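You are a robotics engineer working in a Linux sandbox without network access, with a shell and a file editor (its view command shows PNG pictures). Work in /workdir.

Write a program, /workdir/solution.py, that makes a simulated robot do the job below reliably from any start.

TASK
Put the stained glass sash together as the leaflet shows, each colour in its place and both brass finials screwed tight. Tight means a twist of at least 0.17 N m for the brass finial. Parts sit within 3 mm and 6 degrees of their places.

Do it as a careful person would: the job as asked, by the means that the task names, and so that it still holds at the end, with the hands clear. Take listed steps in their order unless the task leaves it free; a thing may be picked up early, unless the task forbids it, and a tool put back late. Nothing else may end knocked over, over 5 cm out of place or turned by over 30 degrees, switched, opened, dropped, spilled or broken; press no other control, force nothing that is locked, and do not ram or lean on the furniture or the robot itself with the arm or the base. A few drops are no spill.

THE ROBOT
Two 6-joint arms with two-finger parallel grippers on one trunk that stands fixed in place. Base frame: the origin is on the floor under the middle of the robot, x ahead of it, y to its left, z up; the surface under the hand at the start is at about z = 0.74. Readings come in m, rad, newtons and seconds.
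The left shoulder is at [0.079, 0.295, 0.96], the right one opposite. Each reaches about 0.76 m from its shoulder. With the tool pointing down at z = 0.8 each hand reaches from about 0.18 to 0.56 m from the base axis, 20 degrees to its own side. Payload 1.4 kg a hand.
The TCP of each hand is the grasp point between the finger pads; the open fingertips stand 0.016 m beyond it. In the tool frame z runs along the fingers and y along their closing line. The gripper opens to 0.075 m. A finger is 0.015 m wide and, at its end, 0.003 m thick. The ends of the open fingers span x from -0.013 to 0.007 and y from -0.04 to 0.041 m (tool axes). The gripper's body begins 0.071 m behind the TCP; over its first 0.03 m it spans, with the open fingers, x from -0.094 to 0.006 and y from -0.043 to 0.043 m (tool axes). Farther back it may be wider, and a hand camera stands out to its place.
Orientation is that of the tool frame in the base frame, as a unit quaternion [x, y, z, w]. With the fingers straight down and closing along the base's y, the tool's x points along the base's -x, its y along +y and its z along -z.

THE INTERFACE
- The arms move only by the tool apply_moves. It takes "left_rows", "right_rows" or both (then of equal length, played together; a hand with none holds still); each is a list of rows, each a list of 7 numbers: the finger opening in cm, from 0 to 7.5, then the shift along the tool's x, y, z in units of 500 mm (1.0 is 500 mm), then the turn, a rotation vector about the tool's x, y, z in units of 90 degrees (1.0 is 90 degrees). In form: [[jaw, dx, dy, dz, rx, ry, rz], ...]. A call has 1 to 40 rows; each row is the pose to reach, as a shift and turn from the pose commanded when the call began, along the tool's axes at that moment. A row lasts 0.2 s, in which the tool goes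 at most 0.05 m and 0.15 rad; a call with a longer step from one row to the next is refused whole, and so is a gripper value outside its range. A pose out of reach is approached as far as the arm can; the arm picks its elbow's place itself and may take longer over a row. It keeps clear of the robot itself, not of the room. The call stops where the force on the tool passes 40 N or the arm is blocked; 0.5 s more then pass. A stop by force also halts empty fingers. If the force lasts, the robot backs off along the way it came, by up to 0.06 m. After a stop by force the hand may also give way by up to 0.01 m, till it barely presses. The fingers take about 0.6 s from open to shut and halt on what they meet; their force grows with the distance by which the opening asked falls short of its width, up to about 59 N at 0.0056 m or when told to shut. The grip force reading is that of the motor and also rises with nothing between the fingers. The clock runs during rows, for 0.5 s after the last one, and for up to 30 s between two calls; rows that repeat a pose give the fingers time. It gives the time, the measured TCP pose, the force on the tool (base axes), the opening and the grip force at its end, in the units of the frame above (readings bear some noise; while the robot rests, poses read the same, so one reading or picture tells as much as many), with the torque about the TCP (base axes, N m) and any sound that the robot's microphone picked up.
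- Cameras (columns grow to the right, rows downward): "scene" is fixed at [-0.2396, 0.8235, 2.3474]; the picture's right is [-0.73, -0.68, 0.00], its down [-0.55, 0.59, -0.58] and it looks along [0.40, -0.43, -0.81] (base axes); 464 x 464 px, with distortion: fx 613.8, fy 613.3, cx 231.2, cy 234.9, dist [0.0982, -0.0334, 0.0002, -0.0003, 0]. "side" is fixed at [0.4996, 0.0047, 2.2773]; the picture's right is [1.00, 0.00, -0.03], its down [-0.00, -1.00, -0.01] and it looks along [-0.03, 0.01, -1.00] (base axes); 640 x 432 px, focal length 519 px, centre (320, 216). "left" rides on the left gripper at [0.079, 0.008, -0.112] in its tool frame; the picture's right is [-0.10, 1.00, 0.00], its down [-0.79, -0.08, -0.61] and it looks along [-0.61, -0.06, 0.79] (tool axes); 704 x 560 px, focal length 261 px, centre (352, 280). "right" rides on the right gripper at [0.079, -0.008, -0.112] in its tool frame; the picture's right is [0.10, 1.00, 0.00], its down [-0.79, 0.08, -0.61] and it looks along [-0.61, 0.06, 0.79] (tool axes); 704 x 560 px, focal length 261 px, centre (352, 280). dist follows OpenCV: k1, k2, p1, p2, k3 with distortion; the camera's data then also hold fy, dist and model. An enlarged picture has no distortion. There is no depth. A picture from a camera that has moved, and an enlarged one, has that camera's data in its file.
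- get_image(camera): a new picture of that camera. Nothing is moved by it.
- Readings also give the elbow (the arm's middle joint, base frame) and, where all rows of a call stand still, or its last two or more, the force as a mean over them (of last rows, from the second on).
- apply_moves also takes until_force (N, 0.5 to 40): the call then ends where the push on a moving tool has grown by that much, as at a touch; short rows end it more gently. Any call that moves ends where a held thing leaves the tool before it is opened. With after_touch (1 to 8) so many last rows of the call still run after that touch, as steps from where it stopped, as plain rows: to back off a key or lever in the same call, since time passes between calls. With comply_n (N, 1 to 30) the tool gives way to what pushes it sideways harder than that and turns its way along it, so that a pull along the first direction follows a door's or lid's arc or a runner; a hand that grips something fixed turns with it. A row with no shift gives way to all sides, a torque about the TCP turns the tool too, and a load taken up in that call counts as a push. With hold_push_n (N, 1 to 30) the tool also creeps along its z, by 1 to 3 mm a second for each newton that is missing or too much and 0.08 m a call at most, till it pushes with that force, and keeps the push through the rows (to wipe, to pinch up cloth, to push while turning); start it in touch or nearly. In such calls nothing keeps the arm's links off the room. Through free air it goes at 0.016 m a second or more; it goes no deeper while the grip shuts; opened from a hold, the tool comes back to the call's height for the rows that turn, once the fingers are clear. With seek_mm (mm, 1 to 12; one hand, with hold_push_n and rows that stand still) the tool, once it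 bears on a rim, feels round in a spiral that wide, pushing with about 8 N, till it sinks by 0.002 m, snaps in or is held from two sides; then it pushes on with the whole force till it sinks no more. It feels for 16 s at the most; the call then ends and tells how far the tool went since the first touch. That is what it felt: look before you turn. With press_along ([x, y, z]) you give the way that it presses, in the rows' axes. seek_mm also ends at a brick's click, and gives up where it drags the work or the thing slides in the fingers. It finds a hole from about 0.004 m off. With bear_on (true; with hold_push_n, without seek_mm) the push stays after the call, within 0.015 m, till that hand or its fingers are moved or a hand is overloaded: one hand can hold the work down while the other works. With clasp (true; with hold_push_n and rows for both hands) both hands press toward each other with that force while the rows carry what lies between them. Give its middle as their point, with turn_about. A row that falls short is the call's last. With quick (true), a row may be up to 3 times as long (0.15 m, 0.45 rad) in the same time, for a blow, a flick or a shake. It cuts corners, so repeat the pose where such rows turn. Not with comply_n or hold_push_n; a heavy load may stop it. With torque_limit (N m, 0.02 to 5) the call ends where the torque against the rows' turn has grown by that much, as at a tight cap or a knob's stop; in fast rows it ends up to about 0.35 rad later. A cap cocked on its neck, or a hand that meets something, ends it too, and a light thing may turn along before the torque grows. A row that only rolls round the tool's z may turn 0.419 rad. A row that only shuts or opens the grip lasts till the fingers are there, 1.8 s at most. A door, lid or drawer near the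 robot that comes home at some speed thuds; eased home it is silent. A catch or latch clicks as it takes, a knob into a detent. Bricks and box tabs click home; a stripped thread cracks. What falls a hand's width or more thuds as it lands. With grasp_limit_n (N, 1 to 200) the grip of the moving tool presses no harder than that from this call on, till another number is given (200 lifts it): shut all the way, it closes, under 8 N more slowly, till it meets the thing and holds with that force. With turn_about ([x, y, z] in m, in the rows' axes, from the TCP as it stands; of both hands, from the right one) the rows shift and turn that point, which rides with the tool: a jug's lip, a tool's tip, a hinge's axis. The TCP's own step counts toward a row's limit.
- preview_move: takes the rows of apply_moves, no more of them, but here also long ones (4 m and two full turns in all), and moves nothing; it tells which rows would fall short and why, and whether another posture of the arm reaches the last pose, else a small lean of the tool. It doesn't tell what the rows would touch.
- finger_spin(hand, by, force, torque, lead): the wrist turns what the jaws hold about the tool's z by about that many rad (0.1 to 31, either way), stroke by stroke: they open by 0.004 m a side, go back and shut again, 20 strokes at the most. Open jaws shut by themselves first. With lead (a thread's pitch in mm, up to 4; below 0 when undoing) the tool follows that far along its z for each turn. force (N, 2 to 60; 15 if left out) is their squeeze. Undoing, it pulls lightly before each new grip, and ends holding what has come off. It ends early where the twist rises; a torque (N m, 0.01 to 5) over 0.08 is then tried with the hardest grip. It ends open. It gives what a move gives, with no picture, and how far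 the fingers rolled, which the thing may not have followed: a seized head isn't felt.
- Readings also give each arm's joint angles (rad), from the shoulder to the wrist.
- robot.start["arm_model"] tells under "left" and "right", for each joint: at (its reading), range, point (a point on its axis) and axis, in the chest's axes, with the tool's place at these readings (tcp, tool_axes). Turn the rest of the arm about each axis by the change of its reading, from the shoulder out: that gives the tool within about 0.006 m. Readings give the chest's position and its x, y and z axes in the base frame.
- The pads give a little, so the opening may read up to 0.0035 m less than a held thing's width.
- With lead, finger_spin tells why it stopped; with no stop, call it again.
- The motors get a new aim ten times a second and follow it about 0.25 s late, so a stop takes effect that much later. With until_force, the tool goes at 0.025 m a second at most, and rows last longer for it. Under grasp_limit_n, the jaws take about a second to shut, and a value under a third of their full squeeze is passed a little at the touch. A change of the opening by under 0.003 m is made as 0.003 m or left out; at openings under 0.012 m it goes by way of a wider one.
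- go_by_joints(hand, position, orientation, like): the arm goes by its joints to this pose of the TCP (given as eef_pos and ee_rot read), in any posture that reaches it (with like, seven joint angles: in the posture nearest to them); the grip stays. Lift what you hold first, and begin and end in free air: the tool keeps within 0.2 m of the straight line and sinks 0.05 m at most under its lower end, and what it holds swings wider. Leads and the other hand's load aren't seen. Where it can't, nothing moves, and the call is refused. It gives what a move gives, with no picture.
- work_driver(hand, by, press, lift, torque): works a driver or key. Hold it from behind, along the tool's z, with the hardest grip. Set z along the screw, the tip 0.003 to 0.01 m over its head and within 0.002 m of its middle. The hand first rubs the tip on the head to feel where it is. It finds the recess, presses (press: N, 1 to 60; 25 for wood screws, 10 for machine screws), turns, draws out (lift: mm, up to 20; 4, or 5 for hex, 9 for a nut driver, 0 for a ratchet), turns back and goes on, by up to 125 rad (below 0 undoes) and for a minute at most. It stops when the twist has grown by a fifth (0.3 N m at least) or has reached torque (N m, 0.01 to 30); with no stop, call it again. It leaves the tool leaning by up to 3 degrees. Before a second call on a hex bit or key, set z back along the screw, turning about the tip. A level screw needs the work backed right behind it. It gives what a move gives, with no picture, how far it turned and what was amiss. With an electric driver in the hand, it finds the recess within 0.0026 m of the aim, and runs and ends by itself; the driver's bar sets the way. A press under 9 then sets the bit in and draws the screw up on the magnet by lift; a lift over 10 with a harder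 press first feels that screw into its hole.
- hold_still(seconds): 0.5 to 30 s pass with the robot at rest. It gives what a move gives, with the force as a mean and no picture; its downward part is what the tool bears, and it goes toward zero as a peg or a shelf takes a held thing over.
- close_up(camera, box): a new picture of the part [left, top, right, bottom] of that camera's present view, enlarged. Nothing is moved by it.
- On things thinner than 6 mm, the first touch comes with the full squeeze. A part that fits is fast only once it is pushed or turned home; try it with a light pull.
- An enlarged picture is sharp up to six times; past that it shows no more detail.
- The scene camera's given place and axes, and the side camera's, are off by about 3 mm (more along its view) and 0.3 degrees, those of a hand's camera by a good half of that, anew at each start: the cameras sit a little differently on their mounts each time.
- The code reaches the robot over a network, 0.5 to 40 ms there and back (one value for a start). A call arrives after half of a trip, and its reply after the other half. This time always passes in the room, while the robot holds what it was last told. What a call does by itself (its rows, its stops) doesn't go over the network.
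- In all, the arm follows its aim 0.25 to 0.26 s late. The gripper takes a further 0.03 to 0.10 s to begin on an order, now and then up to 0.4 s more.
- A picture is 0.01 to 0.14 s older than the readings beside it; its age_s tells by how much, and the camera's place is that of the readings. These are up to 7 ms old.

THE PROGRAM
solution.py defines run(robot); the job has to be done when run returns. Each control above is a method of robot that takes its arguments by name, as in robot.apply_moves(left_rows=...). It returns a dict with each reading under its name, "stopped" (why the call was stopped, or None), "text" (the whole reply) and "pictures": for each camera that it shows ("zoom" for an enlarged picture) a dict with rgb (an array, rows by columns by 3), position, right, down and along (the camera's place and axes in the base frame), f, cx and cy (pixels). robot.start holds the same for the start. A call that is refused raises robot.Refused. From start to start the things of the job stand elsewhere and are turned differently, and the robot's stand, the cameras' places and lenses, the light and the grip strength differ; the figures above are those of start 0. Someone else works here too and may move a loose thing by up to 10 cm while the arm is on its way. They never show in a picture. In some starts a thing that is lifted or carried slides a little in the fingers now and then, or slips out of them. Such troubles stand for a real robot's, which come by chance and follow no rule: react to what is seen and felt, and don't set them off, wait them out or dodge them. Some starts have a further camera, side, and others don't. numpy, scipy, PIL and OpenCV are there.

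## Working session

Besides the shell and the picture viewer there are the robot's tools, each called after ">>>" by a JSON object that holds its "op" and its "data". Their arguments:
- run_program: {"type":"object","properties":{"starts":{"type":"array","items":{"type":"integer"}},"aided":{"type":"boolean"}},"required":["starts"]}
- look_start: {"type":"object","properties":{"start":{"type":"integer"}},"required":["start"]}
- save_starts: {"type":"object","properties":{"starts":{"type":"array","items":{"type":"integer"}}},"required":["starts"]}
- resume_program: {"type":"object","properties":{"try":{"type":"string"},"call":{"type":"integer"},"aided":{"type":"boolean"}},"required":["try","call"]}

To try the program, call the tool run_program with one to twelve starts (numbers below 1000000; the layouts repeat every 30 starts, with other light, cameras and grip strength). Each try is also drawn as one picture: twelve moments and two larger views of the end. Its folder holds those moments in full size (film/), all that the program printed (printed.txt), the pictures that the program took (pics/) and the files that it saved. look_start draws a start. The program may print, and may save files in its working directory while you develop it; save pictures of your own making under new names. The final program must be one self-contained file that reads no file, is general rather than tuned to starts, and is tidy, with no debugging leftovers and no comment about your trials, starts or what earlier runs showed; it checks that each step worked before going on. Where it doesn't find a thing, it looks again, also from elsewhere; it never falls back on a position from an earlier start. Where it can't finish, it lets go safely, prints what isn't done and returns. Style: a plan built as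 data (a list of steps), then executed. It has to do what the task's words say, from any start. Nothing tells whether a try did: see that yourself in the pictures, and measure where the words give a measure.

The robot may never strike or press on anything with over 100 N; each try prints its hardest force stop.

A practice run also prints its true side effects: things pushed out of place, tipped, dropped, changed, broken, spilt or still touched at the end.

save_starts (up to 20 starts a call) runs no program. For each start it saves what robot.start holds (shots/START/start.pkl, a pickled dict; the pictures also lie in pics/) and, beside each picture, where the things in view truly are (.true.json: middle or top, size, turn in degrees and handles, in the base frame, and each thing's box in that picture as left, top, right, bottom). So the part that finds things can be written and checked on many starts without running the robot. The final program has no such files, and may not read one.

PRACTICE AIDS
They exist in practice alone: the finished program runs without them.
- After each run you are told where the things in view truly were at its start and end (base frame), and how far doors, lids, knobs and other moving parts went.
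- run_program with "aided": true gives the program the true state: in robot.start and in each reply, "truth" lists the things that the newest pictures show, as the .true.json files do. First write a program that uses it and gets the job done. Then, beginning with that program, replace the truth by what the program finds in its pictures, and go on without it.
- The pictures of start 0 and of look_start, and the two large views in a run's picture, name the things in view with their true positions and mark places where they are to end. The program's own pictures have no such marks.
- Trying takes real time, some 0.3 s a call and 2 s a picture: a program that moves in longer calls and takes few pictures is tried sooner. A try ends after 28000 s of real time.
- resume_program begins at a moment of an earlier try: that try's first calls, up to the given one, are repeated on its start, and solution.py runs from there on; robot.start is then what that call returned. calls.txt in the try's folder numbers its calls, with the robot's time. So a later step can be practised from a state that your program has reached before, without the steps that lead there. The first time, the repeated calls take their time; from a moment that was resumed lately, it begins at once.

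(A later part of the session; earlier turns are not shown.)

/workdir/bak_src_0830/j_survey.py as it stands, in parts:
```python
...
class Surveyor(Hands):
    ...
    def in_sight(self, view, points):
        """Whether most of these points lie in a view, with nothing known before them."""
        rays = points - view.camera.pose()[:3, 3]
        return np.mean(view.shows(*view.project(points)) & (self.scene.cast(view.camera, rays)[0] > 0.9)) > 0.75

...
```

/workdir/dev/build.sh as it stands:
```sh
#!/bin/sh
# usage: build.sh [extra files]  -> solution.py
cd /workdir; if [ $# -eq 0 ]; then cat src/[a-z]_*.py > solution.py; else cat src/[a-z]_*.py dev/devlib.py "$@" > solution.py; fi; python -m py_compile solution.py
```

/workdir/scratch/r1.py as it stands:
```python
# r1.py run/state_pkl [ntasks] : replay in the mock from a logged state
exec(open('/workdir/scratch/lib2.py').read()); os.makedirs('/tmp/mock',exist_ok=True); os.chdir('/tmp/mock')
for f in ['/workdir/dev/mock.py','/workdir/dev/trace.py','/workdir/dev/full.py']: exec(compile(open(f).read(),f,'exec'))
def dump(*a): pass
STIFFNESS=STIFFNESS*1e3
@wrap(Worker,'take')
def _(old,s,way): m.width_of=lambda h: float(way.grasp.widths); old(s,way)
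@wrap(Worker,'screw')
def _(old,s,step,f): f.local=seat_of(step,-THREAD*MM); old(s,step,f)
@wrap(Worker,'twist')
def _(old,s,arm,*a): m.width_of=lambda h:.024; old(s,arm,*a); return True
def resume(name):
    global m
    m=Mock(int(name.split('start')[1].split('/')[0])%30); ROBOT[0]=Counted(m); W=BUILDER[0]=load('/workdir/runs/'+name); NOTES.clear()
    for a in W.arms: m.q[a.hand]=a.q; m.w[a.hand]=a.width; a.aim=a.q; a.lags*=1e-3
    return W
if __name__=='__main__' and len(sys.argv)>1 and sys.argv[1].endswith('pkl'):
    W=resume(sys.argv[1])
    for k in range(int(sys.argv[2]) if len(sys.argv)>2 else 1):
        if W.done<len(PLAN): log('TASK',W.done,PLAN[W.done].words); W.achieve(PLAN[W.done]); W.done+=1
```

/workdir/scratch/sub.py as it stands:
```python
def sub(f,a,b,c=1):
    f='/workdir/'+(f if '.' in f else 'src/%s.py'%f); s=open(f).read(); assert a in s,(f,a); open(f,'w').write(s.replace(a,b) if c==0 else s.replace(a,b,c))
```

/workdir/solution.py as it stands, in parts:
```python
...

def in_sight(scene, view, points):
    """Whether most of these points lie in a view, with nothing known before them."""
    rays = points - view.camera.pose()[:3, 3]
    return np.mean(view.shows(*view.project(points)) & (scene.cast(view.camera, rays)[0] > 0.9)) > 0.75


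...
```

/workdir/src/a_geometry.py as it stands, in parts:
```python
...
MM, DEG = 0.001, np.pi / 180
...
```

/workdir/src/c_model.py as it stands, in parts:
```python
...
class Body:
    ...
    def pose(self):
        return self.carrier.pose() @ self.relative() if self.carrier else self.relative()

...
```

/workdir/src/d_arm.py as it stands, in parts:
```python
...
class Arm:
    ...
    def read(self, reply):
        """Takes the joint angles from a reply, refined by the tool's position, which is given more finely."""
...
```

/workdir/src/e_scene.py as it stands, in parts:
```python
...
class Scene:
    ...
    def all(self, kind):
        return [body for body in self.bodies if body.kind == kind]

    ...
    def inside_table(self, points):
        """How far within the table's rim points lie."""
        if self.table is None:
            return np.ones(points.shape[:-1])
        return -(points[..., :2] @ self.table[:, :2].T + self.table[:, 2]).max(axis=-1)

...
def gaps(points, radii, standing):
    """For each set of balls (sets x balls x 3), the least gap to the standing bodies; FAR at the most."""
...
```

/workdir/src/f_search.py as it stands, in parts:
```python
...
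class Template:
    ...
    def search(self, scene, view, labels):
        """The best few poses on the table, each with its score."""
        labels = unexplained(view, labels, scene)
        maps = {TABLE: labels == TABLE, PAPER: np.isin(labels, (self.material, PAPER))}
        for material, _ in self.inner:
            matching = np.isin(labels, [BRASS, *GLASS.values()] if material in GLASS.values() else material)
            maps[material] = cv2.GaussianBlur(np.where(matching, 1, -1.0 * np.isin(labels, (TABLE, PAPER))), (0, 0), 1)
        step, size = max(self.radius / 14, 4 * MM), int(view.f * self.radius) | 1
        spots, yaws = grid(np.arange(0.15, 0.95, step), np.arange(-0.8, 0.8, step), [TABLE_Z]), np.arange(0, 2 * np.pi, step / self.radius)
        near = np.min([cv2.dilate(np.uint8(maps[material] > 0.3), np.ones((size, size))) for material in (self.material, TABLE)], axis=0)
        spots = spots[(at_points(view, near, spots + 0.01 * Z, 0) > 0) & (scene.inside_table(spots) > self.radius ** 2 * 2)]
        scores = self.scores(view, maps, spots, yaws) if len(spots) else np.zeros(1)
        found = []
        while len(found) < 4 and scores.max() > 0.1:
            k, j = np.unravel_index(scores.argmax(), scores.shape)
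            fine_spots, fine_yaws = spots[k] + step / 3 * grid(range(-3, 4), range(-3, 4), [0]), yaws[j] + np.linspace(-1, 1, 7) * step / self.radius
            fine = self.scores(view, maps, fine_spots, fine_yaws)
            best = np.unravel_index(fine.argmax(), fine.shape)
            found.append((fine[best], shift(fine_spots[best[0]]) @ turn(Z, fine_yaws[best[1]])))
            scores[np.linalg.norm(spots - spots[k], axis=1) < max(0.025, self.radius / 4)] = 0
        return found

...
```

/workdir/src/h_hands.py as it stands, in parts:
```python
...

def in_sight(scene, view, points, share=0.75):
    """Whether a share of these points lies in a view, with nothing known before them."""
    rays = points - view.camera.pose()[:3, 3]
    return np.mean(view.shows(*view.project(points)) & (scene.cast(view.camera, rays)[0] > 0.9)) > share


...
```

```bash
cd /workdir && cp bak_src_0930/j_survey.py src/j_survey.py && python - <<'EOF'
exec(open('scratch/sub.py').read())
sub('h_hands','''def in_sight(scene, view, points, share=0.75):
    """Whether a share of these points lies in a view, with nothing known before them."""''','''def in_sight(scene, view, points):
    """Whether most of these points lie in a view, with nothing known before them."""''')
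sub('h_hands',"[0] > 0.9)) > share","[0] > 0.9)) > 0.75")
sub('f_search','''(scene.inside_table(spots) > self.radius ** 2 * 2)]
''','''(scene.inside_table(spots) > self.radius ** 2 * 2)]
        spots = spots[gaps(spots[:, None], 0, {stand: stand.pose() for stand in scene.all("leaflet")}) > 6 * MM]
''')
EOF
diff -r bak_src_0930 src | grep -c '^[<>]'; cat src/b_shapes.py | sed -n 60,174p; sed -n 110,189p src/e_scene.py
```

```text
19
        inner = np.random.default_rng(0).uniform(self.box[0], self.box[-1], (4000, 3))
        self.inner = inner[self.distance(inner) < 0][:int(30 + 400 * self.radius)]
        self.skin = np.vstack([[a, *along(a, b, 8 * MM), b] for a, b, *_ in self.rough.edges()])
        self.skin = self.skin[np.unique(np.round(self.skin / (3 * MM)), axis=0, return_index=True)[1]]
        edges = [(a, b, n1, n2, material if k < len(solids) else STEEL) for a, b, n1, n2, k in self.edges()]
        for rim in holes:
            face = unit(np.cross(rim[1] - rim[0], rim[2] - rim[1]))
            edges += [(a, b, face, np.cross(face, unit(b - a)), HOLE) for a, b in zip(rim * MM, np.roll(rim, -1, axis=0) * MM)]
        rows = np.array([[*point, *unit(b - a), *n1, *n2, kind, number] for number, (a, b, n1, n2, kind) in enumerate(edges)
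                         for point in along(a, b, self.spacing)])
        rows = rows[(rows[:, 12] == HOLE) | self.is_crease(rows[:, :3], rows[:, 3:6], rows[:, 6:9])]
        self.points, self.tangents, self.normals1, self.normals2 = (rows[:, i:i + 3] for i in (0, 3, 6, 9))
        self.materials, self.edge_numbers = rows[:, 12:].astype(int).T
        self.rounded = np.sum(self.normals1 * self.normals2, axis=1) > 0.85

    def is_crease(self, points, tangents, normals):
        """Tells the true edges from those that lie inside the part, or flat in one of its faces."""
        across = np.cross(tangents, normals)
        inside = sum(self.distance(points + 0.2 * MM * (np.cos(a) * normals + np.sin(a) * across)) < 0
                     for a in (np.arange(32) + 0.5) * np.pi / 16)
        return (inside != 16) & (inside < 29)


def bounding_box(points):
    return grid(*zip(points.min(axis=0), points.max(axis=0)))


def span(width, middle=0.0):
    return middle - width / 2, middle + width / 2


def lathe(profile, x=0.0, sides=16):
    return np.array([[x + r * np.cos(a), r * np.sin(a), z] for r, z in profile for a in np.arange(sides) * 2 * np.pi / sides])


def prism(xs, section):
    return np.array([[x, y, z] for x in xs for y, z in section])


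def slab(length, width, height, radius):
    """A board with rounded edges."""
    ball = lathe([(radius * np.cos(a), radius * np.sin(a)) for a in np.arange(-90, 91, 30) * DEG], sides=8)
    return np.vstack([ball + c for c in grid(span(length - 2 * radius), span(width - 2 * radius), (radius, height - radius))])


def cheeks(xs, foot, top):
    """The two walls of a groove for the glass, with its wider mouth at the top."""
    return [prism(xs, [(s * 2.5, foot), (s * 12, foot), (s * 12, top), (s * 4.5, top), (s * 2.5, top - 3.3)]) for s in (-1, 1)]


def make_shapes():
    frame = [slab(326, 70, 8, 3.5), grid(span(306), span(40), (8, RAIL_TOP))]
    upright = [grid(span(10), span(16), (0, 17)), grid(span(10), span(24), (17, 154)),
               lathe([(4.3, 154), (4.3, 159), (1.6, 164)])]
    cross_bar = [grid(span(65.7), span(6.7), (3.3, 10.7)), grid(span(76), span(4), span(7.2, 7))]
    rack = [slab(90, 170, 6, 2.9)]
    for s in (-1, 1):
        frame += [grid((s * 126.1, s * 148), span(24), (RAIL_TOP, STILE_TOP)), *cheeks((s * 121.1, s * 126.1), RAIL_TOP, STILE_TOP)]
        upright += cheeks((s * 5, s * 10), 17, 154)
        cross_bar.append(prism(span(65.7), [(s * y, z) for y, z in ((10, 0), (10, 14), (4.7, 14), (3.35, 10.7), (3.35, 3.3), (4.7, 0))]))
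        rack += [grid(span(89.6), span(7.1, k * RACK_PITCH + s * 6.35), (6, 19.5)) for k in (-1, 0, 1)]
    studs = [lathe([(3, STILE_TOP), (3, STUD_TOP - 1), (2, STUD_TOP)], s * STUD_X, 12) for s in (-1, 1)]
    mortises = [grid(span(10.4, s * MORTISE_X), span(16.5), [RAIL_TOP])[[0, 2, 3, 1]] for s in (-1, 1)]
    sockets = [grid(span(11), span(17, s * 35), [22.7])[[0, 2, 3, 1]] for s in (-1, 1)]
    bores = [lathe([(r, 20)], s * x) for s in (-1, 1) for r, x in ((3.5, STUD_X), (4.5, MORTISE_X))]
    finial = [lathe([(12.5, 0), (12.5, 14.4)], sides=24), lathe([(12.4, 14.4), (9.7, 20.8), (3.75, 25.6)], sides=24),
              lathe([(3.75, 25.6), (1, 32)], sides=12)]
    leaflet = [prism(span(420), [(0, 0), (3, 0), (148, 274), (151, 274)]), grid(span(420), (0, 200), (0, 2))]
    return {"frame": Shape(WOOD, frame, studs, mortises), "upright": Shape(WOOD, upright), "cross bar": Shape(WOOD, cross_bar),
            "head rail": Shape(WOOD, [grid(span(306), span(30), (0, 20))], holes=bores),
            "finial": Shape(BRASS, finial, holes=[lathe([(4.2, 0)])[::-1]], doubt=0.2), "rack": Shape(WOOD, rack, spacing=3),
            "block": Shape(WOOD, [slab(60, 130, 6, 2.9), grid(span(60), span(130), (6, 22.7))], holes=sockets, doubt=0.2, spacing=3),
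            "leaflet": Shape(PAPER, leaflet, spacing=20),
            **{name + " pane": Shape(glass, [grid(span(76), span(4), (0, 64))]) for name, glass in GLASS.items()}}


SHAPES = make_shapes()

# The robot as balls (x, y, z, radius). A finger is a wedge: straight on the camera's side, slanted on the other.
FINGER_Z = [-58, -51, -46, -37, -21, 0, 16]
FINGER_BACK, FINGER_THICKNESS, FINGER_FRONT = [-97, -97, -80, -60, -40, -19, -5], [38, 36, 32, 26, 18, 10, 3], 8


def finger_balls():
    balls = []
    for z in (14.5, 11, 7, 2, -4, -12, -21, -31, -42):
        radius, back = np.interp(z, FINGER_Z, FINGER_THICKNESS) / 2, np.interp(z, FINGER_Z, FINGER_BACK)
        xs = np.linspace(back + 1.3 * radius, FINGER_FRONT - radius, int((FINGER_FRONT - back) / radius / 1.3))
        balls += [[x, radius, z, radius] for x in xs]
    for z in np.arange(10, -52, -5):
        balls += [[np.interp(z, FINGER_Z, FINGER_BACK) + 2, 1.5, z, 1.5], [FINGER_FRONT - 1.5, 1.5, z, 1.5]]
    return np.array(balls + [[x, y, -58, 9] for x in np.linspace(-92, 0, 7) for y in (9, 29)]) * MM


FINGER_BALLS = finger_balls()
HAND_BALLS = np.vstack([grid(np.linspace(-88, -3, 5), (-31, -10, 10, 31), [-75], [16]), grid([-44], [0], (-110, -140), [36]),
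                        [[-80, 0, -100, 20]]]) * MM
CAMERA_BALLS = np.vstack([grid(np.arange(-5, 70, 14), [0], [-122], [9]), [[88, 0, -122, 23]]]) * MM
ARM_BALLS = {1: grid([0], [0], np.linspace(53, 264, 5), [50]) * MM,
             2: np.vstack([[-30, 0, 0, 45], grid([-60], [0], np.linspace(30, 245, 7), [38])]) * MM,
             3: np.array([[0, 0, 37, 40], [0, 0, 74, 40], [-45, 0, 40, 30], [-70, 0, 72, 45], [-76, 0, 98, 27]]) * MM}
SHUT_HAND = np.vstack([FINGER_BALLS, FINGER_BALLS * [1, -1, 1, 1], HAND_BALLS, CAMERA_BALLS])
SPREAD = np.outer(np.sign(SHUT_HAND[:, 1]) * (np.arange(len(SHUT_HAND)) < 2 * len(FINGER_BALLS)), [0, 0.5, 0, 0])
COARSE = np.flatnonzero((SHUT_HAND[:, 3] > 8 * MM) | (SHUT_HAND[:, 2] > 0.012))


def hand_balls(opening):
    """The balls of a hand in the tool's axes, for one opening or for many."""
    return SHUT_HAND + np.multiply.outer(opening, SPREAD)


def arm_balls(links):
    """The centres and radii of the balls that make up an arm without its hand."""
    centres = [apply(links[..., k, :, :], balls[:, :3]) for k, balls in ARM_BALLS.items()]
    return np.concatenate(centres, axis=-2), np.concatenate([balls[:, 3] for balls in ARM_BALLS.values()])


def way_out(tools):
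    """The direction in which a hand leaves a grasp: between straight up and straight back."""
    return unit(Z - tools[..., :3, 2])


def joint_line(a, b):
    return np.linspace(a, b, int(np.abs(b - a) @ [30, 30, 25, 18, 18, 10]) + 2)[1:]


def connect(ends, samples, is_free):
    """Grows a tree of free routes from either end toward each sample, till both reach one; gives that route, or None."""
    def grow(tree, target):
        route = min(tree, key=lambda route: np.linalg.norm(route[-1] - target))
        line = joint_line(route[-1], target)
        free = np.r_[is_free(line), False].argmin()
        if free == len(line) or free > 3:
            tree.append(route + [line[-1 if free == len(line) else free - 2]])
            return tree[-1]
        return route

    trees = [[[end]] for end in ends]
    for sample, (first, second) in itertools.product(samples, (trees, trees[::-1])):
        route = grow(first, sample)
        rest = grow(second, route[-1])
        if np.allclose(rest[-1], route[-1]):
            return (route + rest[-2::-1])[::1 if first is trees[0] else -1]
    return None


def straightened(route, is_free):
    """A route with its corners cut, in small steps."""
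    path = np.vstack([route[0], *[joint_line(a, b) for a, b in zip(route, route[1:])]])
    for share in (1, 0.8, 0.6, 0.45, 0.3, 0.2, 0.12) if len(route) > 2 else ():
        for at in np.linspace(0, 1 - share, int(2.2 / share) - 1):
            a, b = (round(part * (len(path) - 1)) for part in (at, at + share))
            line = joint_line(path[a], path[b])
            if len(line) < b - a - 1 and is_free(line).all():
                path = np.vstack([path[:a + 1], line, path[b + 1:]])
    return path[1:]


def find_path(scene, arm, goal):
    """A path of joint angles to the goal that keeps a margin from everything, or as much of it as its ends do."""
    held, balls, random = scene.held(arm), arm.other.balls(), np.random.default_rng(0)
    standing = scene.poses([held] if held else [])
    load = apply(held.relative(), load_points(scene, held)) if held else np.zeros((0, 3))

    def room(q):
        least = np.minimum(hand_gaps(arm, q, arm.width, standing), arm_gaps(arm, q, balls, load) - ARMS_APART + 0.012)
        if held:
            points = apply(arm.links(q)[:, 6], load)
            own = ROBOT_BODY.distance(points.reshape(-1, 3)).reshape(len(q), -1).min(axis=1)
            least = np.min([least, gaps(points, 0, standing), own, points[..., 2].min(axis=1) - TABLE_Z], axis=0)
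        return least

    def is_free(q):
        needed = np.min([room_there + 2.5 * margin * np.linalg.norm(q - end, axis=1) for end, room_there in zip(ends, end_rooms)], axis=0)
        return room(q) > np.minimum(margin, needed)

    def samples(count):
        yield goal
        tools = arm.links(ends)[:, 6]
        postures = np.vstack([arm.solve(shift(length * way) @ tools) for length in (0.03, 0.06, 0.12) for way in (Z, way_out(tools))])
        for spread in np.linspace(0.15, 0.5, count):
            postures = postures[~np.isnan(postures).any(axis=1)]
            yield from postures[is_free(postures)] if len(postures) else ()
            middles = arm.q + random.uniform(-0.3, 1.3, (8, 1)).clip(0, 1) * (goal - arm.q)
            raised = arm.solve(shift(random.uniform([-0.1, -0.1, 0.03], [0.1, 0.1, 0.25], (8, 3))) @ arm.links(middles)[:, 6])
            scattered = middles + spread * (random.normal(size=(8, 6)) * [0.7, 0.7, 0.7, 0.7, 0.5, 0.7] - [0, 1, 0.3, 0, 0, 0])
            postures = np.vstack([raised[:4], np.clip(scattered, JOINT_LOW + JOINT_MARGIN, JOINT_HIGH - JOINT_MARGIN)])

    ends = np.array([arm.q, goal])
    end_rooms = room(ends) - 2 * MM
    for margin, count in ((0.02, 6), (0.012, 8), (0.006, 20)):
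        route = connect(ends, samples(count), is_free)
        if route:
            return straightened(route, is_free)
    raise NoWay(f"the {arm} finds no free way")
```

```bash
cd /workdir && export OMP_NUM_THREADS=1; python scratch/st.py r 3 2>&1 | tail -3; sh dev/build.sh dev/trace.py dev/full.py
```

```text
r 3 OK 517 57s []
```

>>> {"op": "run_program", "data": {"starts": [135,240,241,245,246,247,248,249,252,253,256,261]}}

```text
start 135: the program ran to its end; ended at 757 s after 424 calls; force stops 0; side effects: none; picture: runs/033_start135/film.png
truly, at the start (base frame, m): sash frame middle [0.661, 0.074, 0.837], turned -166.0 degrees; upright bar middle [0.51, 0.373, 0.828], turned -120.0 degrees; upright bar middle [0.571, 0.338, 0.828], turned -120.0 degrees; blue pane middle [0.471, 0.23, 0.778], turned -99.0 degrees; red pane middle [0.595, -0.309, 0.778], turned -112.0 degrees; blue pane middle [0.484, -0.265, 0.778], turned -112.0 degrees; yellow pane middle [0.54, -0.287, 0.778], turned -112.0 degrees; green pane middle [0.589, 0.212, 0.778], turned -99.0 degrees; yellow pane middle [0.53, 0.221, 0.778], turned -99.0 degrees; cross bar middle [0.479, -0.158, 0.747], turned 133.0 degrees; cross bar middle [0.346, 0.173, 0.747], turned 62.0 degrees; cross bar middle [0.714, -0.057, 0.747], turned -91.0 degrees; head rail middle [0.336, -0.041, 0.75], turned -96.0 degrees; brass finial middle [0.393, 0.271, 0.752], turned 111.0 degrees; brass finial middle [0.548, -0.13, 0.752], turned -109.0 degrees; mullion block middle [0.541, 0.356, 0.751], turned -120.0 degrees
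truly, at the end (base frame, m): sash frame middle [0.366, -0.078, 0.837], turned -91.0 degrees; upright bar middle [0.366, -0.035, 0.831], turned 89.0 degrees; upright bar middle [0.365, -0.122, 0.831], turned 89.0 degrees; blue pane middle [0.366, 0.01, 0.798], turned 89.0 degrees; red pane middle [0.366, -0.079, 0.798], turned -91.0 degrees; blue pane middle [0.364, -0.166, 0.798], turned -91.0 degrees; yellow pane middle [0.522, -0.288, 0.778], turned -112.0 degrees; green pane middle [0.562, 0.212, 0.778], turned -99.0 degrees; yellow pane middle [0.503, 0.221, 0.778], turned -99.0 degrees; cross bar middle [0.364, -0.166, 0.834], turned -91.0 degrees; cross bar middle [0.365, -0.078, 0.834], turned 89.0 degrees; cross bar middle [0.714, -0.057, 0.747], turned -91.0 degrees; head rail middle [0.358, 0.381, 0.75], turned 69.0 degrees; brass finial middle [0.393, 0.271, 0.752], turned 111.0 degrees; brass finial middle [0.319, -0.566, 0.752], turned 154.0 degrees; pane rack middle [0.522, -0.288, 0.75], turned -112.0 degrees
done 9 of 19 troubles 3 ["Trouble('no hand can bring a cross bar to its seat')"]

start 240: the program ran to its end; ended at 1517 s after 912 calls; force stops 0; side effects: none; picture: runs/033_start240/film.png
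truly, at the start (base frame, m): sash frame middle [0.514, 0.026, 0.837], turned -90.0 degrees; upright bar middle [0.339, 0.453, 0.828], turned -82.0 degrees; upright bar middle [0.408, 0.463, 0.828], turned -82.0 degrees; blue pane middle [0.57, 0.29, 0.778], turned -81.0 degrees; red pane middle [0.584, -0.26, 0.778], turned -108.0 degrees; blue pane middle [0.47, -0.223, 0.778], turned -108.0 degrees; yellow pane middle [0.527, -0.241, 0.778], turned -108.0 degrees; green pane middle [0.689, 0.308, 0.778], turned -81.0 degrees; yellow pane middle [0.629, 0.299, 0.778], turned -81.0 degrees; cross bar middle [0.371, 0.339, 0.747], turned -109.0 degrees; cross bar middle [0.444, 0.11, 0.747], turned -98.0 degrees; cross bar middle [0.625, 0.071, 0.747], turned 34.0 degrees; head rail middle [0.359, -0.072, 0.75], turned 94.0 degrees; brass finial middle [0.377, 0.179, 0.752], turned -73.0 degrees; brass finial middle [0.615, -0.045, 0.752], turned -154.0 degrees; mullion block middle [0.374, 0.458, 0.751], turned -82.0 degrees
truly, at the end (base frame, m): sash frame middle [0.345, -0.049, 0.837], turned -90.0 degrees; upright bar middle [0.345, -0.093, 0.831], turned 90.0 degrees; upright bar middle [0.345, -0.005, 0.831], turned 90.0 degrees; blue pane middle [0.346, 0.038, 0.798], turned -91.0 degrees; red pane middle [0.345, -0.049, 0.798], turned -90.0 degrees; blue pane middle [0.344, -0.137, 0.798], turned -90.0 degrees; yellow pane middle [0.345, -0.136, 0.87], turned -90.0 degrees; green pane middle [0.345, -0.049, 0.87], turned -90.0 degrees; yellow pane middle [0.345, 0.039, 0.87], turned -90.0 degrees; cross bar middle [0.345, 0.039, 0.834], turned 90.0 degrees; cross bar middle [0.345, -0.049, 0.834], turned -90.0 degrees; cross bar middle [0.344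, -0.137, 0.834], turned 90.0 degrees; head rail middle [0.345, -0.049, 0.913], turned 90.0 degrees; brass finial middle [0.346, 0.087, 0.939], turned 121.0 degrees; brass finial middle [0.345, -0.185, 0.939], turned -108.0 degrees; mullion block middle [0.373, 0.458, 0.751], turned -82.0 degrees
done 19 of 19 troubles 1 ["297:the cross bar isn't where it was"]

start 241: the program ran to its end; ended at 1595 s after 933 calls; force stops 0; side effects: none; picture: runs/033_start241/film.png
truly, at the start (base frame, m): sash frame middle [0.663, 0.039, 0.837], turned -59.0 degrees; upright bar middle [0.326, 0.428, 0.828], turned -103.0 degrees; upright bar middle [0.394, 0.412, 0.828], turned -103.0 degrees; blue pane middle [0.308, 0.287, 0.778], turned -90.0 degrees; red pane middle [0.489, -0.266, 0.778], turned -102.0 degrees; blue pane middle [0.372, -0.24, 0.778], turned -102.0 degrees; yellow pane middle [0.431, -0.253, 0.778], turned -102.0 degrees; green pane middle [0.428, 0.287, 0.778], turned -90.0 degrees; yellow pane middle [0.368, 0.287, 0.778], turned -90.0 degrees; cross bar middle [0.682, 0.268, 0.747], turned 8.0 degrees; cross bar middle [0.458, 0.06, 0.747], turned -138.0 degrees; cross bar middle [0.521, -0.027, 0.747], turned -85.0 degrees; head rail middle [0.304, 0.033, 0.75], turned -70.0 degrees; brass finial middle [0.613, 0.435, 0.752], turned -116.0 degrees; brass finial middle [0.433, -0.111, 0.752], turned 110.0 degrees; pane rack middle [0.368, 0.287, 0.75], turned -90.0 degrees
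truly, at the end (base frame, m): sash frame middle [0.357, 0.027, 0.837], turned -89.0 degrees; upright bar middle [0.356, 0.071, 0.831], turned 91.0 degrees; upright bar middle [0.357, -0.016, 0.831], turned 92.0 degrees; blue pane middle [0.355, 0.115, 0.798], turned -89.0 degrees; red pane middle [0.357, 0.027, 0.798], turned -89.0 degrees; blue pane middle [0.358, -0.06, 0.798], turned -89.0 degrees; yellow pane middle [0.359, -0.06, 0.87], turned -89.0 degrees; green pane middle [0.357, 0.028, 0.87], turned -89.0 degrees; yellow pane middle [0.355, 0.115, 0.87], turned -89.0 degrees; cross bar middle [0.355, 0.116, 0.834], turned -89.0 degrees; cross bar middle [0.358, -0.06, 0.834], turned -89.0 degrees; cross bar middle [0.356, 0.028, 0.834], turned 91.0 degrees; head rail middle [0.356, 0.027, 0.913], turned 91.0 degrees; brass finial middle [0.355, 0.164, 0.939], turned -144.0 degrees; brass finial middle [0.359, -0.109, 0.939], turned -163.0 degrees; mullion block middle [0.359, 0.42, 0.751], turned -103.0 degrees
done 19 of 19 troubles 1 ["88:the head rail isn't where it was"]

start 245: the program ran to its end; ended at 1902 s after 1116 calls; force stops 0; side effects: none; picture: runs/033_start245/film.png
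truly, at the start (base frame, m): sash frame middle [0.514, 0.012, 0.837], turned -82.0 degrees; upright bar middle [0.415, 0.455, 0.828], turned -87.0 degrees; upright bar middle [0.485, 0.459, 0.828], turned -87.0 degrees; blue pane middle [0.516, 0.297, 0.778], turned -80.0 degrees; red pane middle [0.571, -0.259, 0.778], turned -92.0 degrees; blue pane middle [0.451, -0.255, 0.778], turned -92.0 degrees; yellow pane middle [0.511, -0.257, 0.778], turned -92.0 degrees; green pane middle [0.635, 0.317, 0.778], turned -80.0 degrees; yellow pane middle [0.576, 0.307, 0.778], turned -80.0 degrees; cross bar middle [0.414, 0.032, 0.747], turned 81.0 degrees; cross bar middle [0.656, 0.133, 0.747], turned -7.0 degrees; cross bar middle [0.398, -0.107, 0.747], turned -71.0 degrees; head rail middle [0.319, 0.003, 0.75], turned -100.0 degrees; brass finial middle [0.32, 0.341, 0.752], turned -21.0 degrees; brass finial middle [0.381, -0.227, 0.752], turned -126.0 degrees; mullion block middle [0.45, 0.457, 0.751], turned -87.0 degrees
truly, at the end (base frame, m): sash frame middle [0.347, 0.006, 0.837], turned -88.0 degrees; upright bar middle [0.349, -0.038, 0.831], turned 92.0 degrees; upright bar middle [0.345, 0.05, 0.831], turned 92.0 degrees; blue pane middle [0.344, 0.094, 0.798], turned -88.0 degrees; red pane middle [0.347, 0.006, 0.798], turned -88.0 degrees; blue pane middle [0.35, -0.081, 0.798], turned -88.0 degrees; yellow pane middle [0.35, -0.081, 0.87], turned -88.0 degrees; green pane middle [0.347, 0.007, 0.87], turned -88.0 degrees; yellow pane middle [0.344, 0.094, 0.87], turned 92.0 degrees; cross bar middle [0.35, -0.081, 0.834], turned 92.0 degrees; cross bar middle [0.344, 0.094, 0.834], turned -87.0 degrees; cross bar middle [0.347, 0.006, 0.834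], turned -88.0 degrees; head rail middle [0.348, 0.006, 0.913], turned -88.0 degrees; brass finial middle [0.342, 0.142, 0.939], turned 87.0 degrees; brass finial middle [0.352, -0.13, 0.939], turned -79.0 degrees; mullion block middle [0.45, 0.457, 0.751], turned -87.0 degrees
done 19 of 19 troubles 1 ["626:the head rail isn't where it was"]

start 246: the program ran to its end; ended at 1544 s after 918 calls; force stops 0; side effects: none; picture: runs/033_start246/film.png
truly, at the start (base frame, m): sash frame middle [0.651, 0.03, 0.837], turned 143.0 degrees; upright bar middle [0.42, 0.428, 0.828], turned -120.0 degrees; upright bar middle [0.48, 0.393, 0.828], turned -120.0 degrees; blue pane middle [0.432, 0.279, 0.778], turned -112.0 degrees; red pane middle [0.582, -0.313, 0.778], turned -107.0 degrees; blue pane middle [0.467, -0.278, 0.778], turned -107.0 degrees; yellow pane middle [0.524, -0.296, 0.778], turned -107.0 degrees; green pane middle [0.543, 0.234, 0.778], turned -112.0 degrees; yellow pane middle [0.487, 0.257, 0.778], turned -112.0 degrees; cross bar middle [0.628, 0.22, 0.747], turned 66.0 degrees; cross bar middle [0.448, -0.02, 0.747], turned -79.0 degrees; cross bar middle [0.554, -0.193, 0.747], turned -169.0 degrees; head rail middle [0.322, 0.028, 0.75], turned 99.0 degrees; brass finial middle [0.294, 0.352, 0.752], turned 134.0 degrees; brass finial middle [0.348, -0.215, 0.752], turned 92.0 degrees; mullion block middle [0.45, 0.41, 0.751], turned -120.0 degrees
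truly, at the end (base frame, m): sash frame middle [0.366, 0.004, 0.837], turned 92.0 degrees; upright bar middle [0.364, 0.047, 0.831], turned 91.0 degrees; upright bar middle [0.367, -0.041, 0.831], turned 92.0 degrees; blue pane middle [0.363, 0.091, 0.798], turned -88.0 degrees; red pane middle [0.365, 0.003, 0.798], turned -88.0 degrees; blue pane middle [0.368, -0.084, 0.798], turned -89.0 degrees; yellow pane middle [0.368, -0.084, 0.87], turned -88.0 degrees; green pane middle [0.365, 0.003, 0.87], turned 91.0 degrees; yellow pane middle [0.363, 0.091, 0.87], turned 91.0 degrees; cross bar middle [0.363, 0.091, 0.834], turned 92.0 degrees; cross bar middle [0.368, -0.084, 0.834], turned -88.0 degrees; cross bar middle [0.366, 0.003, 0.834], turned -89.0 degrees; head rail middle [0.366, 0.003, 0.913], turned -88.0 degrees; brass finial middle [0.362, 0.14, 0.939], turned 117.0 degrees; brass finial middle [0.369, -0.133, 0.939], turned -140.0 degrees; mullion block middle [0.449, 0.41, 0.751], turned -120.0 degrees
done 19 of 19 troubles 1 ["333:the cross bar isn't where it was"]

start 247: the program ran to its end; ended at 1492 s after 846 calls; force stops 0; side effects: none; picture: runs/033_start247/film.png
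truly, at the start (base frame, m): sash frame middle [0.476, 0.027, 0.837], turned -87.0 degrees; upright bar middle [0.454, 0.458, 0.828], turned -88.0 degrees; upright bar middle [0.524, 0.46, 0.828], turned -88.0 degrees; blue pane middle [0.407, 0.268, 0.778], turned -85.0 degrees; red pane middle [0.512, -0.219, 0.778], turned -73.0 degrees; blue pane middle [0.398, -0.255, 0.778], turned -73.0 degrees; yellow pane middle [0.455, -0.237, 0.778], turned -73.0 degrees; green pane middle [0.527, 0.278, 0.778], turned -85.0 degrees; yellow pane middle [0.467, 0.273, 0.778], turned -85.0 degrees; cross bar middle [0.658, 0.094, 0.747], turned -159.0 degrees; cross bar middle [0.382, 0.156, 0.747], turned -63.0 degrees; cross bar middle [0.564, 0.142, 0.747], turned -88.0 degrees; head rail middle [0.277, -0.164, 0.75], turned 101.0 degrees; brass finial middle [0.297, 0.482, 0.752], turned 168.0 degrees; brass finial middle [0.362, 0.012, 0.752], turned -32.0 degrees; mullion block middle [0.489, 0.459, 0.751], turned -88.0 degrees
truly, at the end (base frame, m): sash frame middle [0.339, 0.002, 0.837], turned -70.0 degrees; upright bar middle [0.353, -0.039, 0.831], turned 110.0 degrees; upright bar middle [0.324, 0.043, 0.831], turned 110.0 degrees; blue pane middle [0.309, 0.085, 0.798], turned -70.0 degrees; red pane middle [0.338, 0.002, 0.798], turned -70.0 degrees; blue pane middle [0.368, -0.08, 0.798], turned -70.0 degrees; yellow pane middle [0.369, -0.081, 0.87], turned -70.0 degrees; green pane middle [0.338, 0.002, 0.87], turned 110.0 degrees; yellow pane middle [0.309, 0.084, 0.87], turned 109.0 degrees; cross bar middle [0.309, 0.085, 0.834], turned 110.0 degrees; cross bar middle [0.339, 0.003, 0.834], turned -70.0 degrees; cross bar middle [0.369, -0.08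, 0.834], turned -70.0 degrees; head rail middle [0.339, 0.002, 0.913], turned 110.0 degrees; brass finial middle [0.293, 0.13, 0.939], turned 61.0 degrees; brass finial middle [0.385, -0.126, 0.939], turned -152.0 degrees; mullion block middle [0.488, 0.459, 0.751], turned -88.0 degrees
done 19 of 19 troubles 0 []

start 248: the program ran to its end; ended at 1556 s after 905 calls; force stops 0; side effects: none; picture: runs/033_start248/film.png
truly, at the start (base frame, m): sash frame middle [0.475, -0.084, 0.837], turned -91.0 degrees; upright bar middle [0.3, 0.35, 0.828], turned -98.0 degrees; upright bar middle [0.369, 0.34, 0.828], turned -98.0 degrees; blue pane middle [0.342, 0.237, 0.778], turned -100.0 degrees; red pane middle [0.521, -0.313, 0.778], turned -90.0 degrees; blue pane middle [0.401, -0.314, 0.778], turned -90.0 degrees; yellow pane middle [0.461, -0.314, 0.778], turned -90.0 degrees; green pane middle [0.46, 0.216, 0.778], turned -100.0 degrees; yellow pane middle [0.401, 0.226, 0.778], turned -100.0 degrees; cross bar middle [0.611, 0.069, 0.747], turned 174.0 degrees; cross bar middle [0.589, -0.095, 0.747], turned 13.0 degrees; cross bar middle [0.407, -0.409, 0.747], turned -18.0 degrees; head rail middle [0.324, -0.063, 0.75], turned -83.0 degrees; brass finial middle [0.546, 0.118, 0.752], turned 92.0 degrees; brass finial middle [0.394, -0.128, 0.752], turned -135.0 degrees; pane rack middle [0.401, 0.226, 0.75], turned -100.0 degrees
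truly, at the end (base frame, m): sash frame middle [0.337, -0.022, 0.837], turned -100.0 degrees; upright bar middle [0.345, 0.021, 0.831], turned 80.0 degrees; upright bar middle [0.33, -0.065, 0.831], turned 80.0 degrees; blue pane middle [0.351, 0.064, 0.798], turned -99.0 degrees; red pane middle [0.338, -0.022, 0.798], turned 81.0 degrees; blue pane middle [0.322, -0.108, 0.798], turned 80.0 degrees; yellow pane middle [0.323, -0.109, 0.87], turned 80.0 degrees; green pane middle [0.337, -0.021, 0.87], turned -100.0 degrees; yellow pane middle [0.351, 0.064, 0.87], turned -99.0 degrees; cross bar middle [0.351, 0.064, 0.834], turned 81.0 degrees; cross bar middle [0.338, -0.023, 0.834], turned 81.0 degrees; cross bar middle [0.322, -0.109, 0.834], turned 80.0 degrees; head rail middle [0.337, -0.021, 0.913], turned -99.0 degrees; brass finial middle [0.314, -0.156, 0.939], turned 123.0 degrees; brass finial middle [0.36, 0.112, 0.939], turned 113.0 degrees; mullion block middle [0.335, 0.345, 0.751], turned -98.0 degrees
done 19 of 19 troubles 0 []

start 249: the program ran to its end; ended at 550 s after 270 calls; force stops 0; side effects: none; picture: runs/033_start249/film.png
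truly, at the start (base frame, m): sash frame middle [0.564, 0.254, 0.837], turned 1.0 degrees; upright bar middle [0.343, 0.518, 0.828], turned -92.0 degrees; upright bar middle [0.413, 0.516, 0.828], turned -92.0 degrees; blue pane middle [0.439, 0.391, 0.778], turned -89.0 degrees; red pane middle [0.652, -0.137, 0.778], turned -88.0 degrees; blue pane middle [0.532, -0.141, 0.778], turned -88.0 degrees; yellow pane middle [0.592, -0.139, 0.778], turned -88.0 degrees; green pane middle [0.559, 0.393, 0.778], turned -89.0 degrees; yellow pane middle [0.499, 0.392, 0.778], turned -89.0 degrees; cross bar middle [0.341, 0.354, 0.747], turned 100.0 degrees; cross bar middle [0.62, 0.045, 0.747], turned 63.0 degrees; cross bar middle [0.265, -0.063, 0.747], turned 47.0 degrees; head rail middle [0.43, 0.021, 0.75], turned -80.0 degrees; brass finial middle [0.404, 0.593, 0.752], turned 60.0 degrees; brass finial middle [0.255, 0.2, 0.752], turned 85.0 degrees; pane rack middle [0.499, 0.392, 0.75], turned -89.0 degrees
truly, at the end (base frame, m): sash frame middle [0.346, -0.038, 0.837], turned -80.0 degrees; upright bar middle [0.338, 0.005, 0.831], turned 100.0 degrees; upright bar middle [0.353, -0.081, 0.831], turned 100.0 degrees; blue pane middle [0.331, 0.048, 0.798], turned 100.0 degrees; red pane middle [0.652, -0.137, 0.778], turned -88.0 degrees; blue pane middle [0.532, -0.141, 0.778], turned -88.0 degrees; yellow pane middle [0.592, -0.139, 0.778], turned -88.0 degrees; green pane middle [0.557, 0.382, 0.778], turned -103.0 degrees; yellow pane middle [0.498, 0.396, 0.778], turned -103.0 degrees; cross bar middle [0.341, 0.354, 0.747], turned 100.0 degrees; cross bar middle [0.42, -0.383, 0.747], turned -44.0 degrees; cross bar middle [0.44, -0.303, 0.747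], turned 2.0 degrees; head rail middle [0.466, 0.043, 0.758], turned -73.0 degrees; brass finial middle [0.421, 0.267, 0.752], turned 3.0 degrees; brass finial middle [0.255, 0.2, 0.752], turned 85.0 degrees; pane rack middle [0.498, 0.396, 0.75], turned -103.0 degrees
done 5 of 19 troubles 4 ["Trouble('no hand can bring a red pane to its seat')"]

start 252: the program ran to its end; ended at 1663 s after 962 calls; force stops 0; side effects: none; picture: runs/033_start252/film.png
truly, at the start (base frame, m): sash frame middle [0.674, 0.068, 0.837], turned -18.0 degrees; upright bar middle [0.442, 0.526, 0.828], turned -98.0 degrees; upright bar middle [0.512, 0.517, 0.828], turned -98.0 degrees; blue pane middle [0.374, 0.383, 0.778], turned -97.0 degrees; red pane middle [0.573, -0.184, 0.778], turned -91.0 degrees; blue pane middle [0.453, -0.183, 0.778], turned -91.0 degrees; yellow pane middle [0.513, -0.184, 0.778], turned -91.0 degrees; green pane middle [0.493, 0.369, 0.778], turned -97.0 degrees; yellow pane middle [0.433, 0.376, 0.778], turned -97.0 degrees; cross bar middle [0.563, 0.227, 0.747], turned 172.0 degrees; cross bar middle [0.448, 0.055, 0.747], turned -40.0 degrees; cross bar middle [0.342, -0.218, 0.747], turned -8.0 degrees; head rail middle [0.445, -0.085, 0.75], turned 8.0 degrees; brass finial middle [0.358, 0.517, 0.752], turned 159.0 degrees; brass finial middle [0.313, -0.165, 0.752], turned 28.0 degrees; pane rack middle [0.433, 0.376, 0.75], turned -97.0 degrees
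truly, at the end (base frame, m): sash frame middle [0.35, 0.062, 0.837], turned -89.0 degrees; upright bar middle [0.349, 0.105, 0.831], turned 91.0 degrees; upright bar middle [0.351, 0.018, 0.831], turned 91.0 degrees; blue pane middle [0.348, 0.149, 0.798], turned 92.0 degrees; red pane middle [0.35, 0.062, 0.798], turned -89.0 degrees; blue pane middle [0.351, -0.025, 0.798], turned -89.0 degrees; yellow pane middle [0.352, -0.025, 0.87], turned -89.0 degrees; green pane middle [0.351, 0.062, 0.87], turned 91.0 degrees; yellow pane middle [0.348, 0.149, 0.87], turned 91.0 degrees; cross bar middle [0.349, 0.15, 0.834], turned 91.0 degrees; cross bar middle [0.351, -0.025, 0.834], turned -89.0 degrees; cross bar middle [0.35, 0.062, 0.834], turned 91.0 degrees; head rail middle [0.35, 0.062, 0.913], turned 91.0 degrees; brass finial middle [0.347, 0.198, 0.939], turned 133.0 degrees; brass finial middle [0.353, -0.074, 0.939], turned -142.0 degrees; pane rack middle [0.432, 0.376, 0.75], turned -97.0 degrees
done 19 of 19 troubles 1 ["35:the cross bar isn't where it was"]

start 253: the program ran to its end; ended at 1688 s after 992 calls; force stops 0; side effects: none; picture: runs/033_start253/film.png
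truly, at the start (base frame, m): sash frame middle [0.51, 0.035, 0.837], turned 98.0 degrees; upright bar middle [0.461, 0.429, 0.828], turned -104.0 degrees; upright bar middle [0.53, 0.412, 0.828], turned -104.0 degrees; blue pane middle [0.574, 0.281, 0.778], turned -82.0 degrees; red pane middle [0.553, -0.256, 0.778], turned -84.0 degrees; blue pane middle [0.434, -0.269, 0.778], turned -84.0 degrees; yellow pane middle [0.493, -0.262, 0.778], turned -84.0 degrees; green pane middle [0.692, 0.299, 0.778], turned -82.0 degrees; yellow pane middle [0.633, 0.29, 0.778], turned -82.0 degrees; cross bar middle [0.467, 0.277, 0.747], turned 123.0 degrees; cross bar middle [0.662, 0.125, 0.747], turned -93.0 degrees; cross bar middle [0.366, 0.057, 0.747], turned -77.0 degrees; head rail middle [0.305, 0.004, 0.75], turned -87.0 degrees; brass finial middle [0.322, 0.216, 0.752], turned 93.0 degrees; brass finial middle [0.616, -0.103, 0.752], turned -175.0 degrees; mullion block middle [0.496, 0.421, 0.751], turned -104.0 degrees
truly, at the end (base frame, m): sash frame middle [0.4, 0.004, 0.837], turned 90.0 degrees; upright bar middle [0.4, 0.048, 0.831], turned 90.0 degrees; upright bar middle [0.4, -0.04, 0.831], turned 90.0 degrees; blue pane middle [0.4, 0.092, 0.798], turned -90.0 degrees; red pane middle [0.4, 0.003, 0.798], turned -90.0 degrees; blue pane middle [0.4, -0.084, 0.798], turned -90.0 degrees; yellow pane middle [0.4, -0.084, 0.87], turned -90.0 degrees; green pane middle [0.4, 0.005, 0.87], turned -90.0 degrees; yellow pane middle [0.399, 0.092, 0.87], turned -90.0 degrees; cross bar middle [0.4, 0.091, 0.834], turned 89.0 degrees; cross bar middle [0.4, 0.003, 0.834], turned 90.0 degrees; cross bar middle [0.4, -0.084, 0.834], turned 90.0 degrees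; head rail middle [0.4, 0.003, 0.913], turned -90.0 degrees; brass finial middle [0.4, 0.14, 0.939], turned 145.0 degrees; brass finial middle [0.4, -0.132, 0.939], turned -80.0 degrees; mullion block middle [0.494, 0.421, 0.751], turned -104.0 degrees
done 19 of 19 troubles 2 ["584:the head rail isn't where it was"]

start 256: the program ran to its end; ended at 1673 s after 1016 calls; force stops 0; side effects: none; picture: runs/033_start256/film.png
truly, at the start (base frame, m): sash frame middle [0.539, -0.016, 0.837], turned -79.0 degrees; upright bar middle [0.41, 0.362, 0.828], turned -99.0 degrees; upright bar middle [0.479, 0.352, 0.828], turned -99.0 degrees; blue pane middle [0.474, 0.229, 0.778], turned -94.0 degrees; red pane middle [0.485, -0.297, 0.778], turned -62.0 degrees; blue pane middle [0.379, -0.354, 0.778], turned -62.0 degrees; yellow pane middle [0.432, -0.325, 0.778], turned -62.0 degrees; green pane middle [0.594, 0.222, 0.778], turned -94.0 degrees; yellow pane middle [0.534, 0.225, 0.778], turned -94.0 degrees; cross bar middle [0.657, 0.271, 0.747], turned 87.0 degrees; cross bar middle [0.35, 0.253, 0.747], turned -29.0 degrees; cross bar middle [0.295, -0.304, 0.747], turned -105.0 degrees; head rail middle [0.397, 0.02, 0.75], turned 92.0 degrees; brass finial middle [0.33, 0.183, 0.752], turned 83.0 degrees; brass finial middle [0.321, -0.146, 0.752], turned 36.0 degrees; mullion block middle [0.445, 0.357, 0.751], turned -99.0 degrees
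truly, at the end (base frame, m): sash frame middle [0.36, -0.051, 0.837], turned -80.0 degrees; upright bar middle [0.353, -0.008, 0.831], turned 100.0 degrees; upright bar middle [0.368, -0.094, 0.831], turned -80.0 degrees; blue pane middle [0.345, 0.035, 0.798], turned -80.0 degrees; red pane middle [0.36, -0.052, 0.798], turned 100.0 degrees; blue pane middle [0.375, -0.138, 0.798], turned 99.0 degrees; yellow pane middle [0.375, -0.137, 0.87], turned 100.0 degrees; green pane middle [0.36, -0.052, 0.87], turned -80.0 degrees; yellow pane middle [0.345, 0.035, 0.87], turned 100.0 degrees; cross bar middle [0.345, 0.035, 0.834], turned 100.0 degrees; cross bar middle [0.361, -0.051, 0.834], turned -80.0 degrees; cross bar middle [0.375, -0.138, 0.834], turned -81.0 degrees; head rail middle [0.36, -0.051, 0.913], turned -80.0 degrees; brass finial middle [0.383, -0.185, 0.939], turned 126.0 degrees; brass finial middle [0.337, 0.083, 0.939], turned 99.0 degrees; mullion block middle [0.443, 0.357, 0.751], turned -99.0 degrees
done 19 of 19 troubles 0 []

start 261: the program ran to its end; ended at 1676 s after 1006 calls; force stops 0; side effects: none; picture: runs/033_start261/film.png
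truly, at the start (base frame, m): sash frame middle [0.597, 0.034, 0.837], turned 145.0 degrees; upright bar middle [0.358, 0.386, 0.828], turned -74.0 degrees; upright bar middle [0.425, 0.405, 0.828], turned -74.0 degrees; blue pane middle [0.382, 0.243, 0.778], turned -88.0 degrees; red pane middle [0.487, -0.238, 0.778], turned -73.0 degrees; blue pane middle [0.372, -0.273, 0.778], turned -73.0 degrees; yellow pane middle [0.43, -0.256, 0.778], turned -73.0 degrees; green pane middle [0.502, 0.246, 0.778], turned -88.0 degrees; yellow pane middle [0.442, 0.245, 0.778], turned -88.0 degrees; cross bar middle [0.608, 0.253, 0.747], turned -97.0 degrees; cross bar middle [0.382, 0.153, 0.747], turned 33.0 degrees; cross bar middle [0.319, -0.132, 0.747], turned 88.0 degrees; head rail middle [0.275, 0.091, 0.75], turned 95.0 degrees; brass finial middle [0.251, 0.29, 0.752], turned 169.0 degrees; brass finial middle [0.583, -0.312, 0.752], turned 178.0 degrees; mullion block middle [0.391, 0.395, 0.751], turned -74.0 degrees
truly, at the end (base frame, m): sash frame middle [0.38, 0.002, 0.837], turned 90.0 degrees; upright bar middle [0.38, -0.041, 0.831], turned -90.0 degrees; upright bar middle [0.379, 0.046, 0.831], turned -90.0 degrees; blue pane middle [0.379, 0.09, 0.798], turned -90.0 degrees; red pane middle [0.38, 0.002, 0.798], turned 91.0 degrees; blue pane middle [0.38, -0.085, 0.798], turned 91.0 degrees; yellow pane middle [0.381, -0.085, 0.87], turned -89.0 degrees; green pane middle [0.38, 0.003, 0.87], turned -89.0 degrees; yellow pane middle [0.379, 0.09, 0.87], turned 90.0 degrees; cross bar middle [0.379, 0.09, 0.834], turned 90.0 degrees; cross bar middle [0.38, 0.002, 0.834], turned 90.0 degrees; cross bar middle [0.38, -0.085, 0.834], turned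 91.0 degrees; head rail middle [0.38, 0.003, 0.913], turned 91.0 degrees; brass finial middle [0.379, 0.139, 0.939], turned 119.0 degrees; brass finial middle [0.381, -0.134, 0.939], turned -80.0 degrees; mullion block middle [0.391, 0.395, 0.751], turned -74.0 degrees
done 19 of 19 troubles 0 []
```

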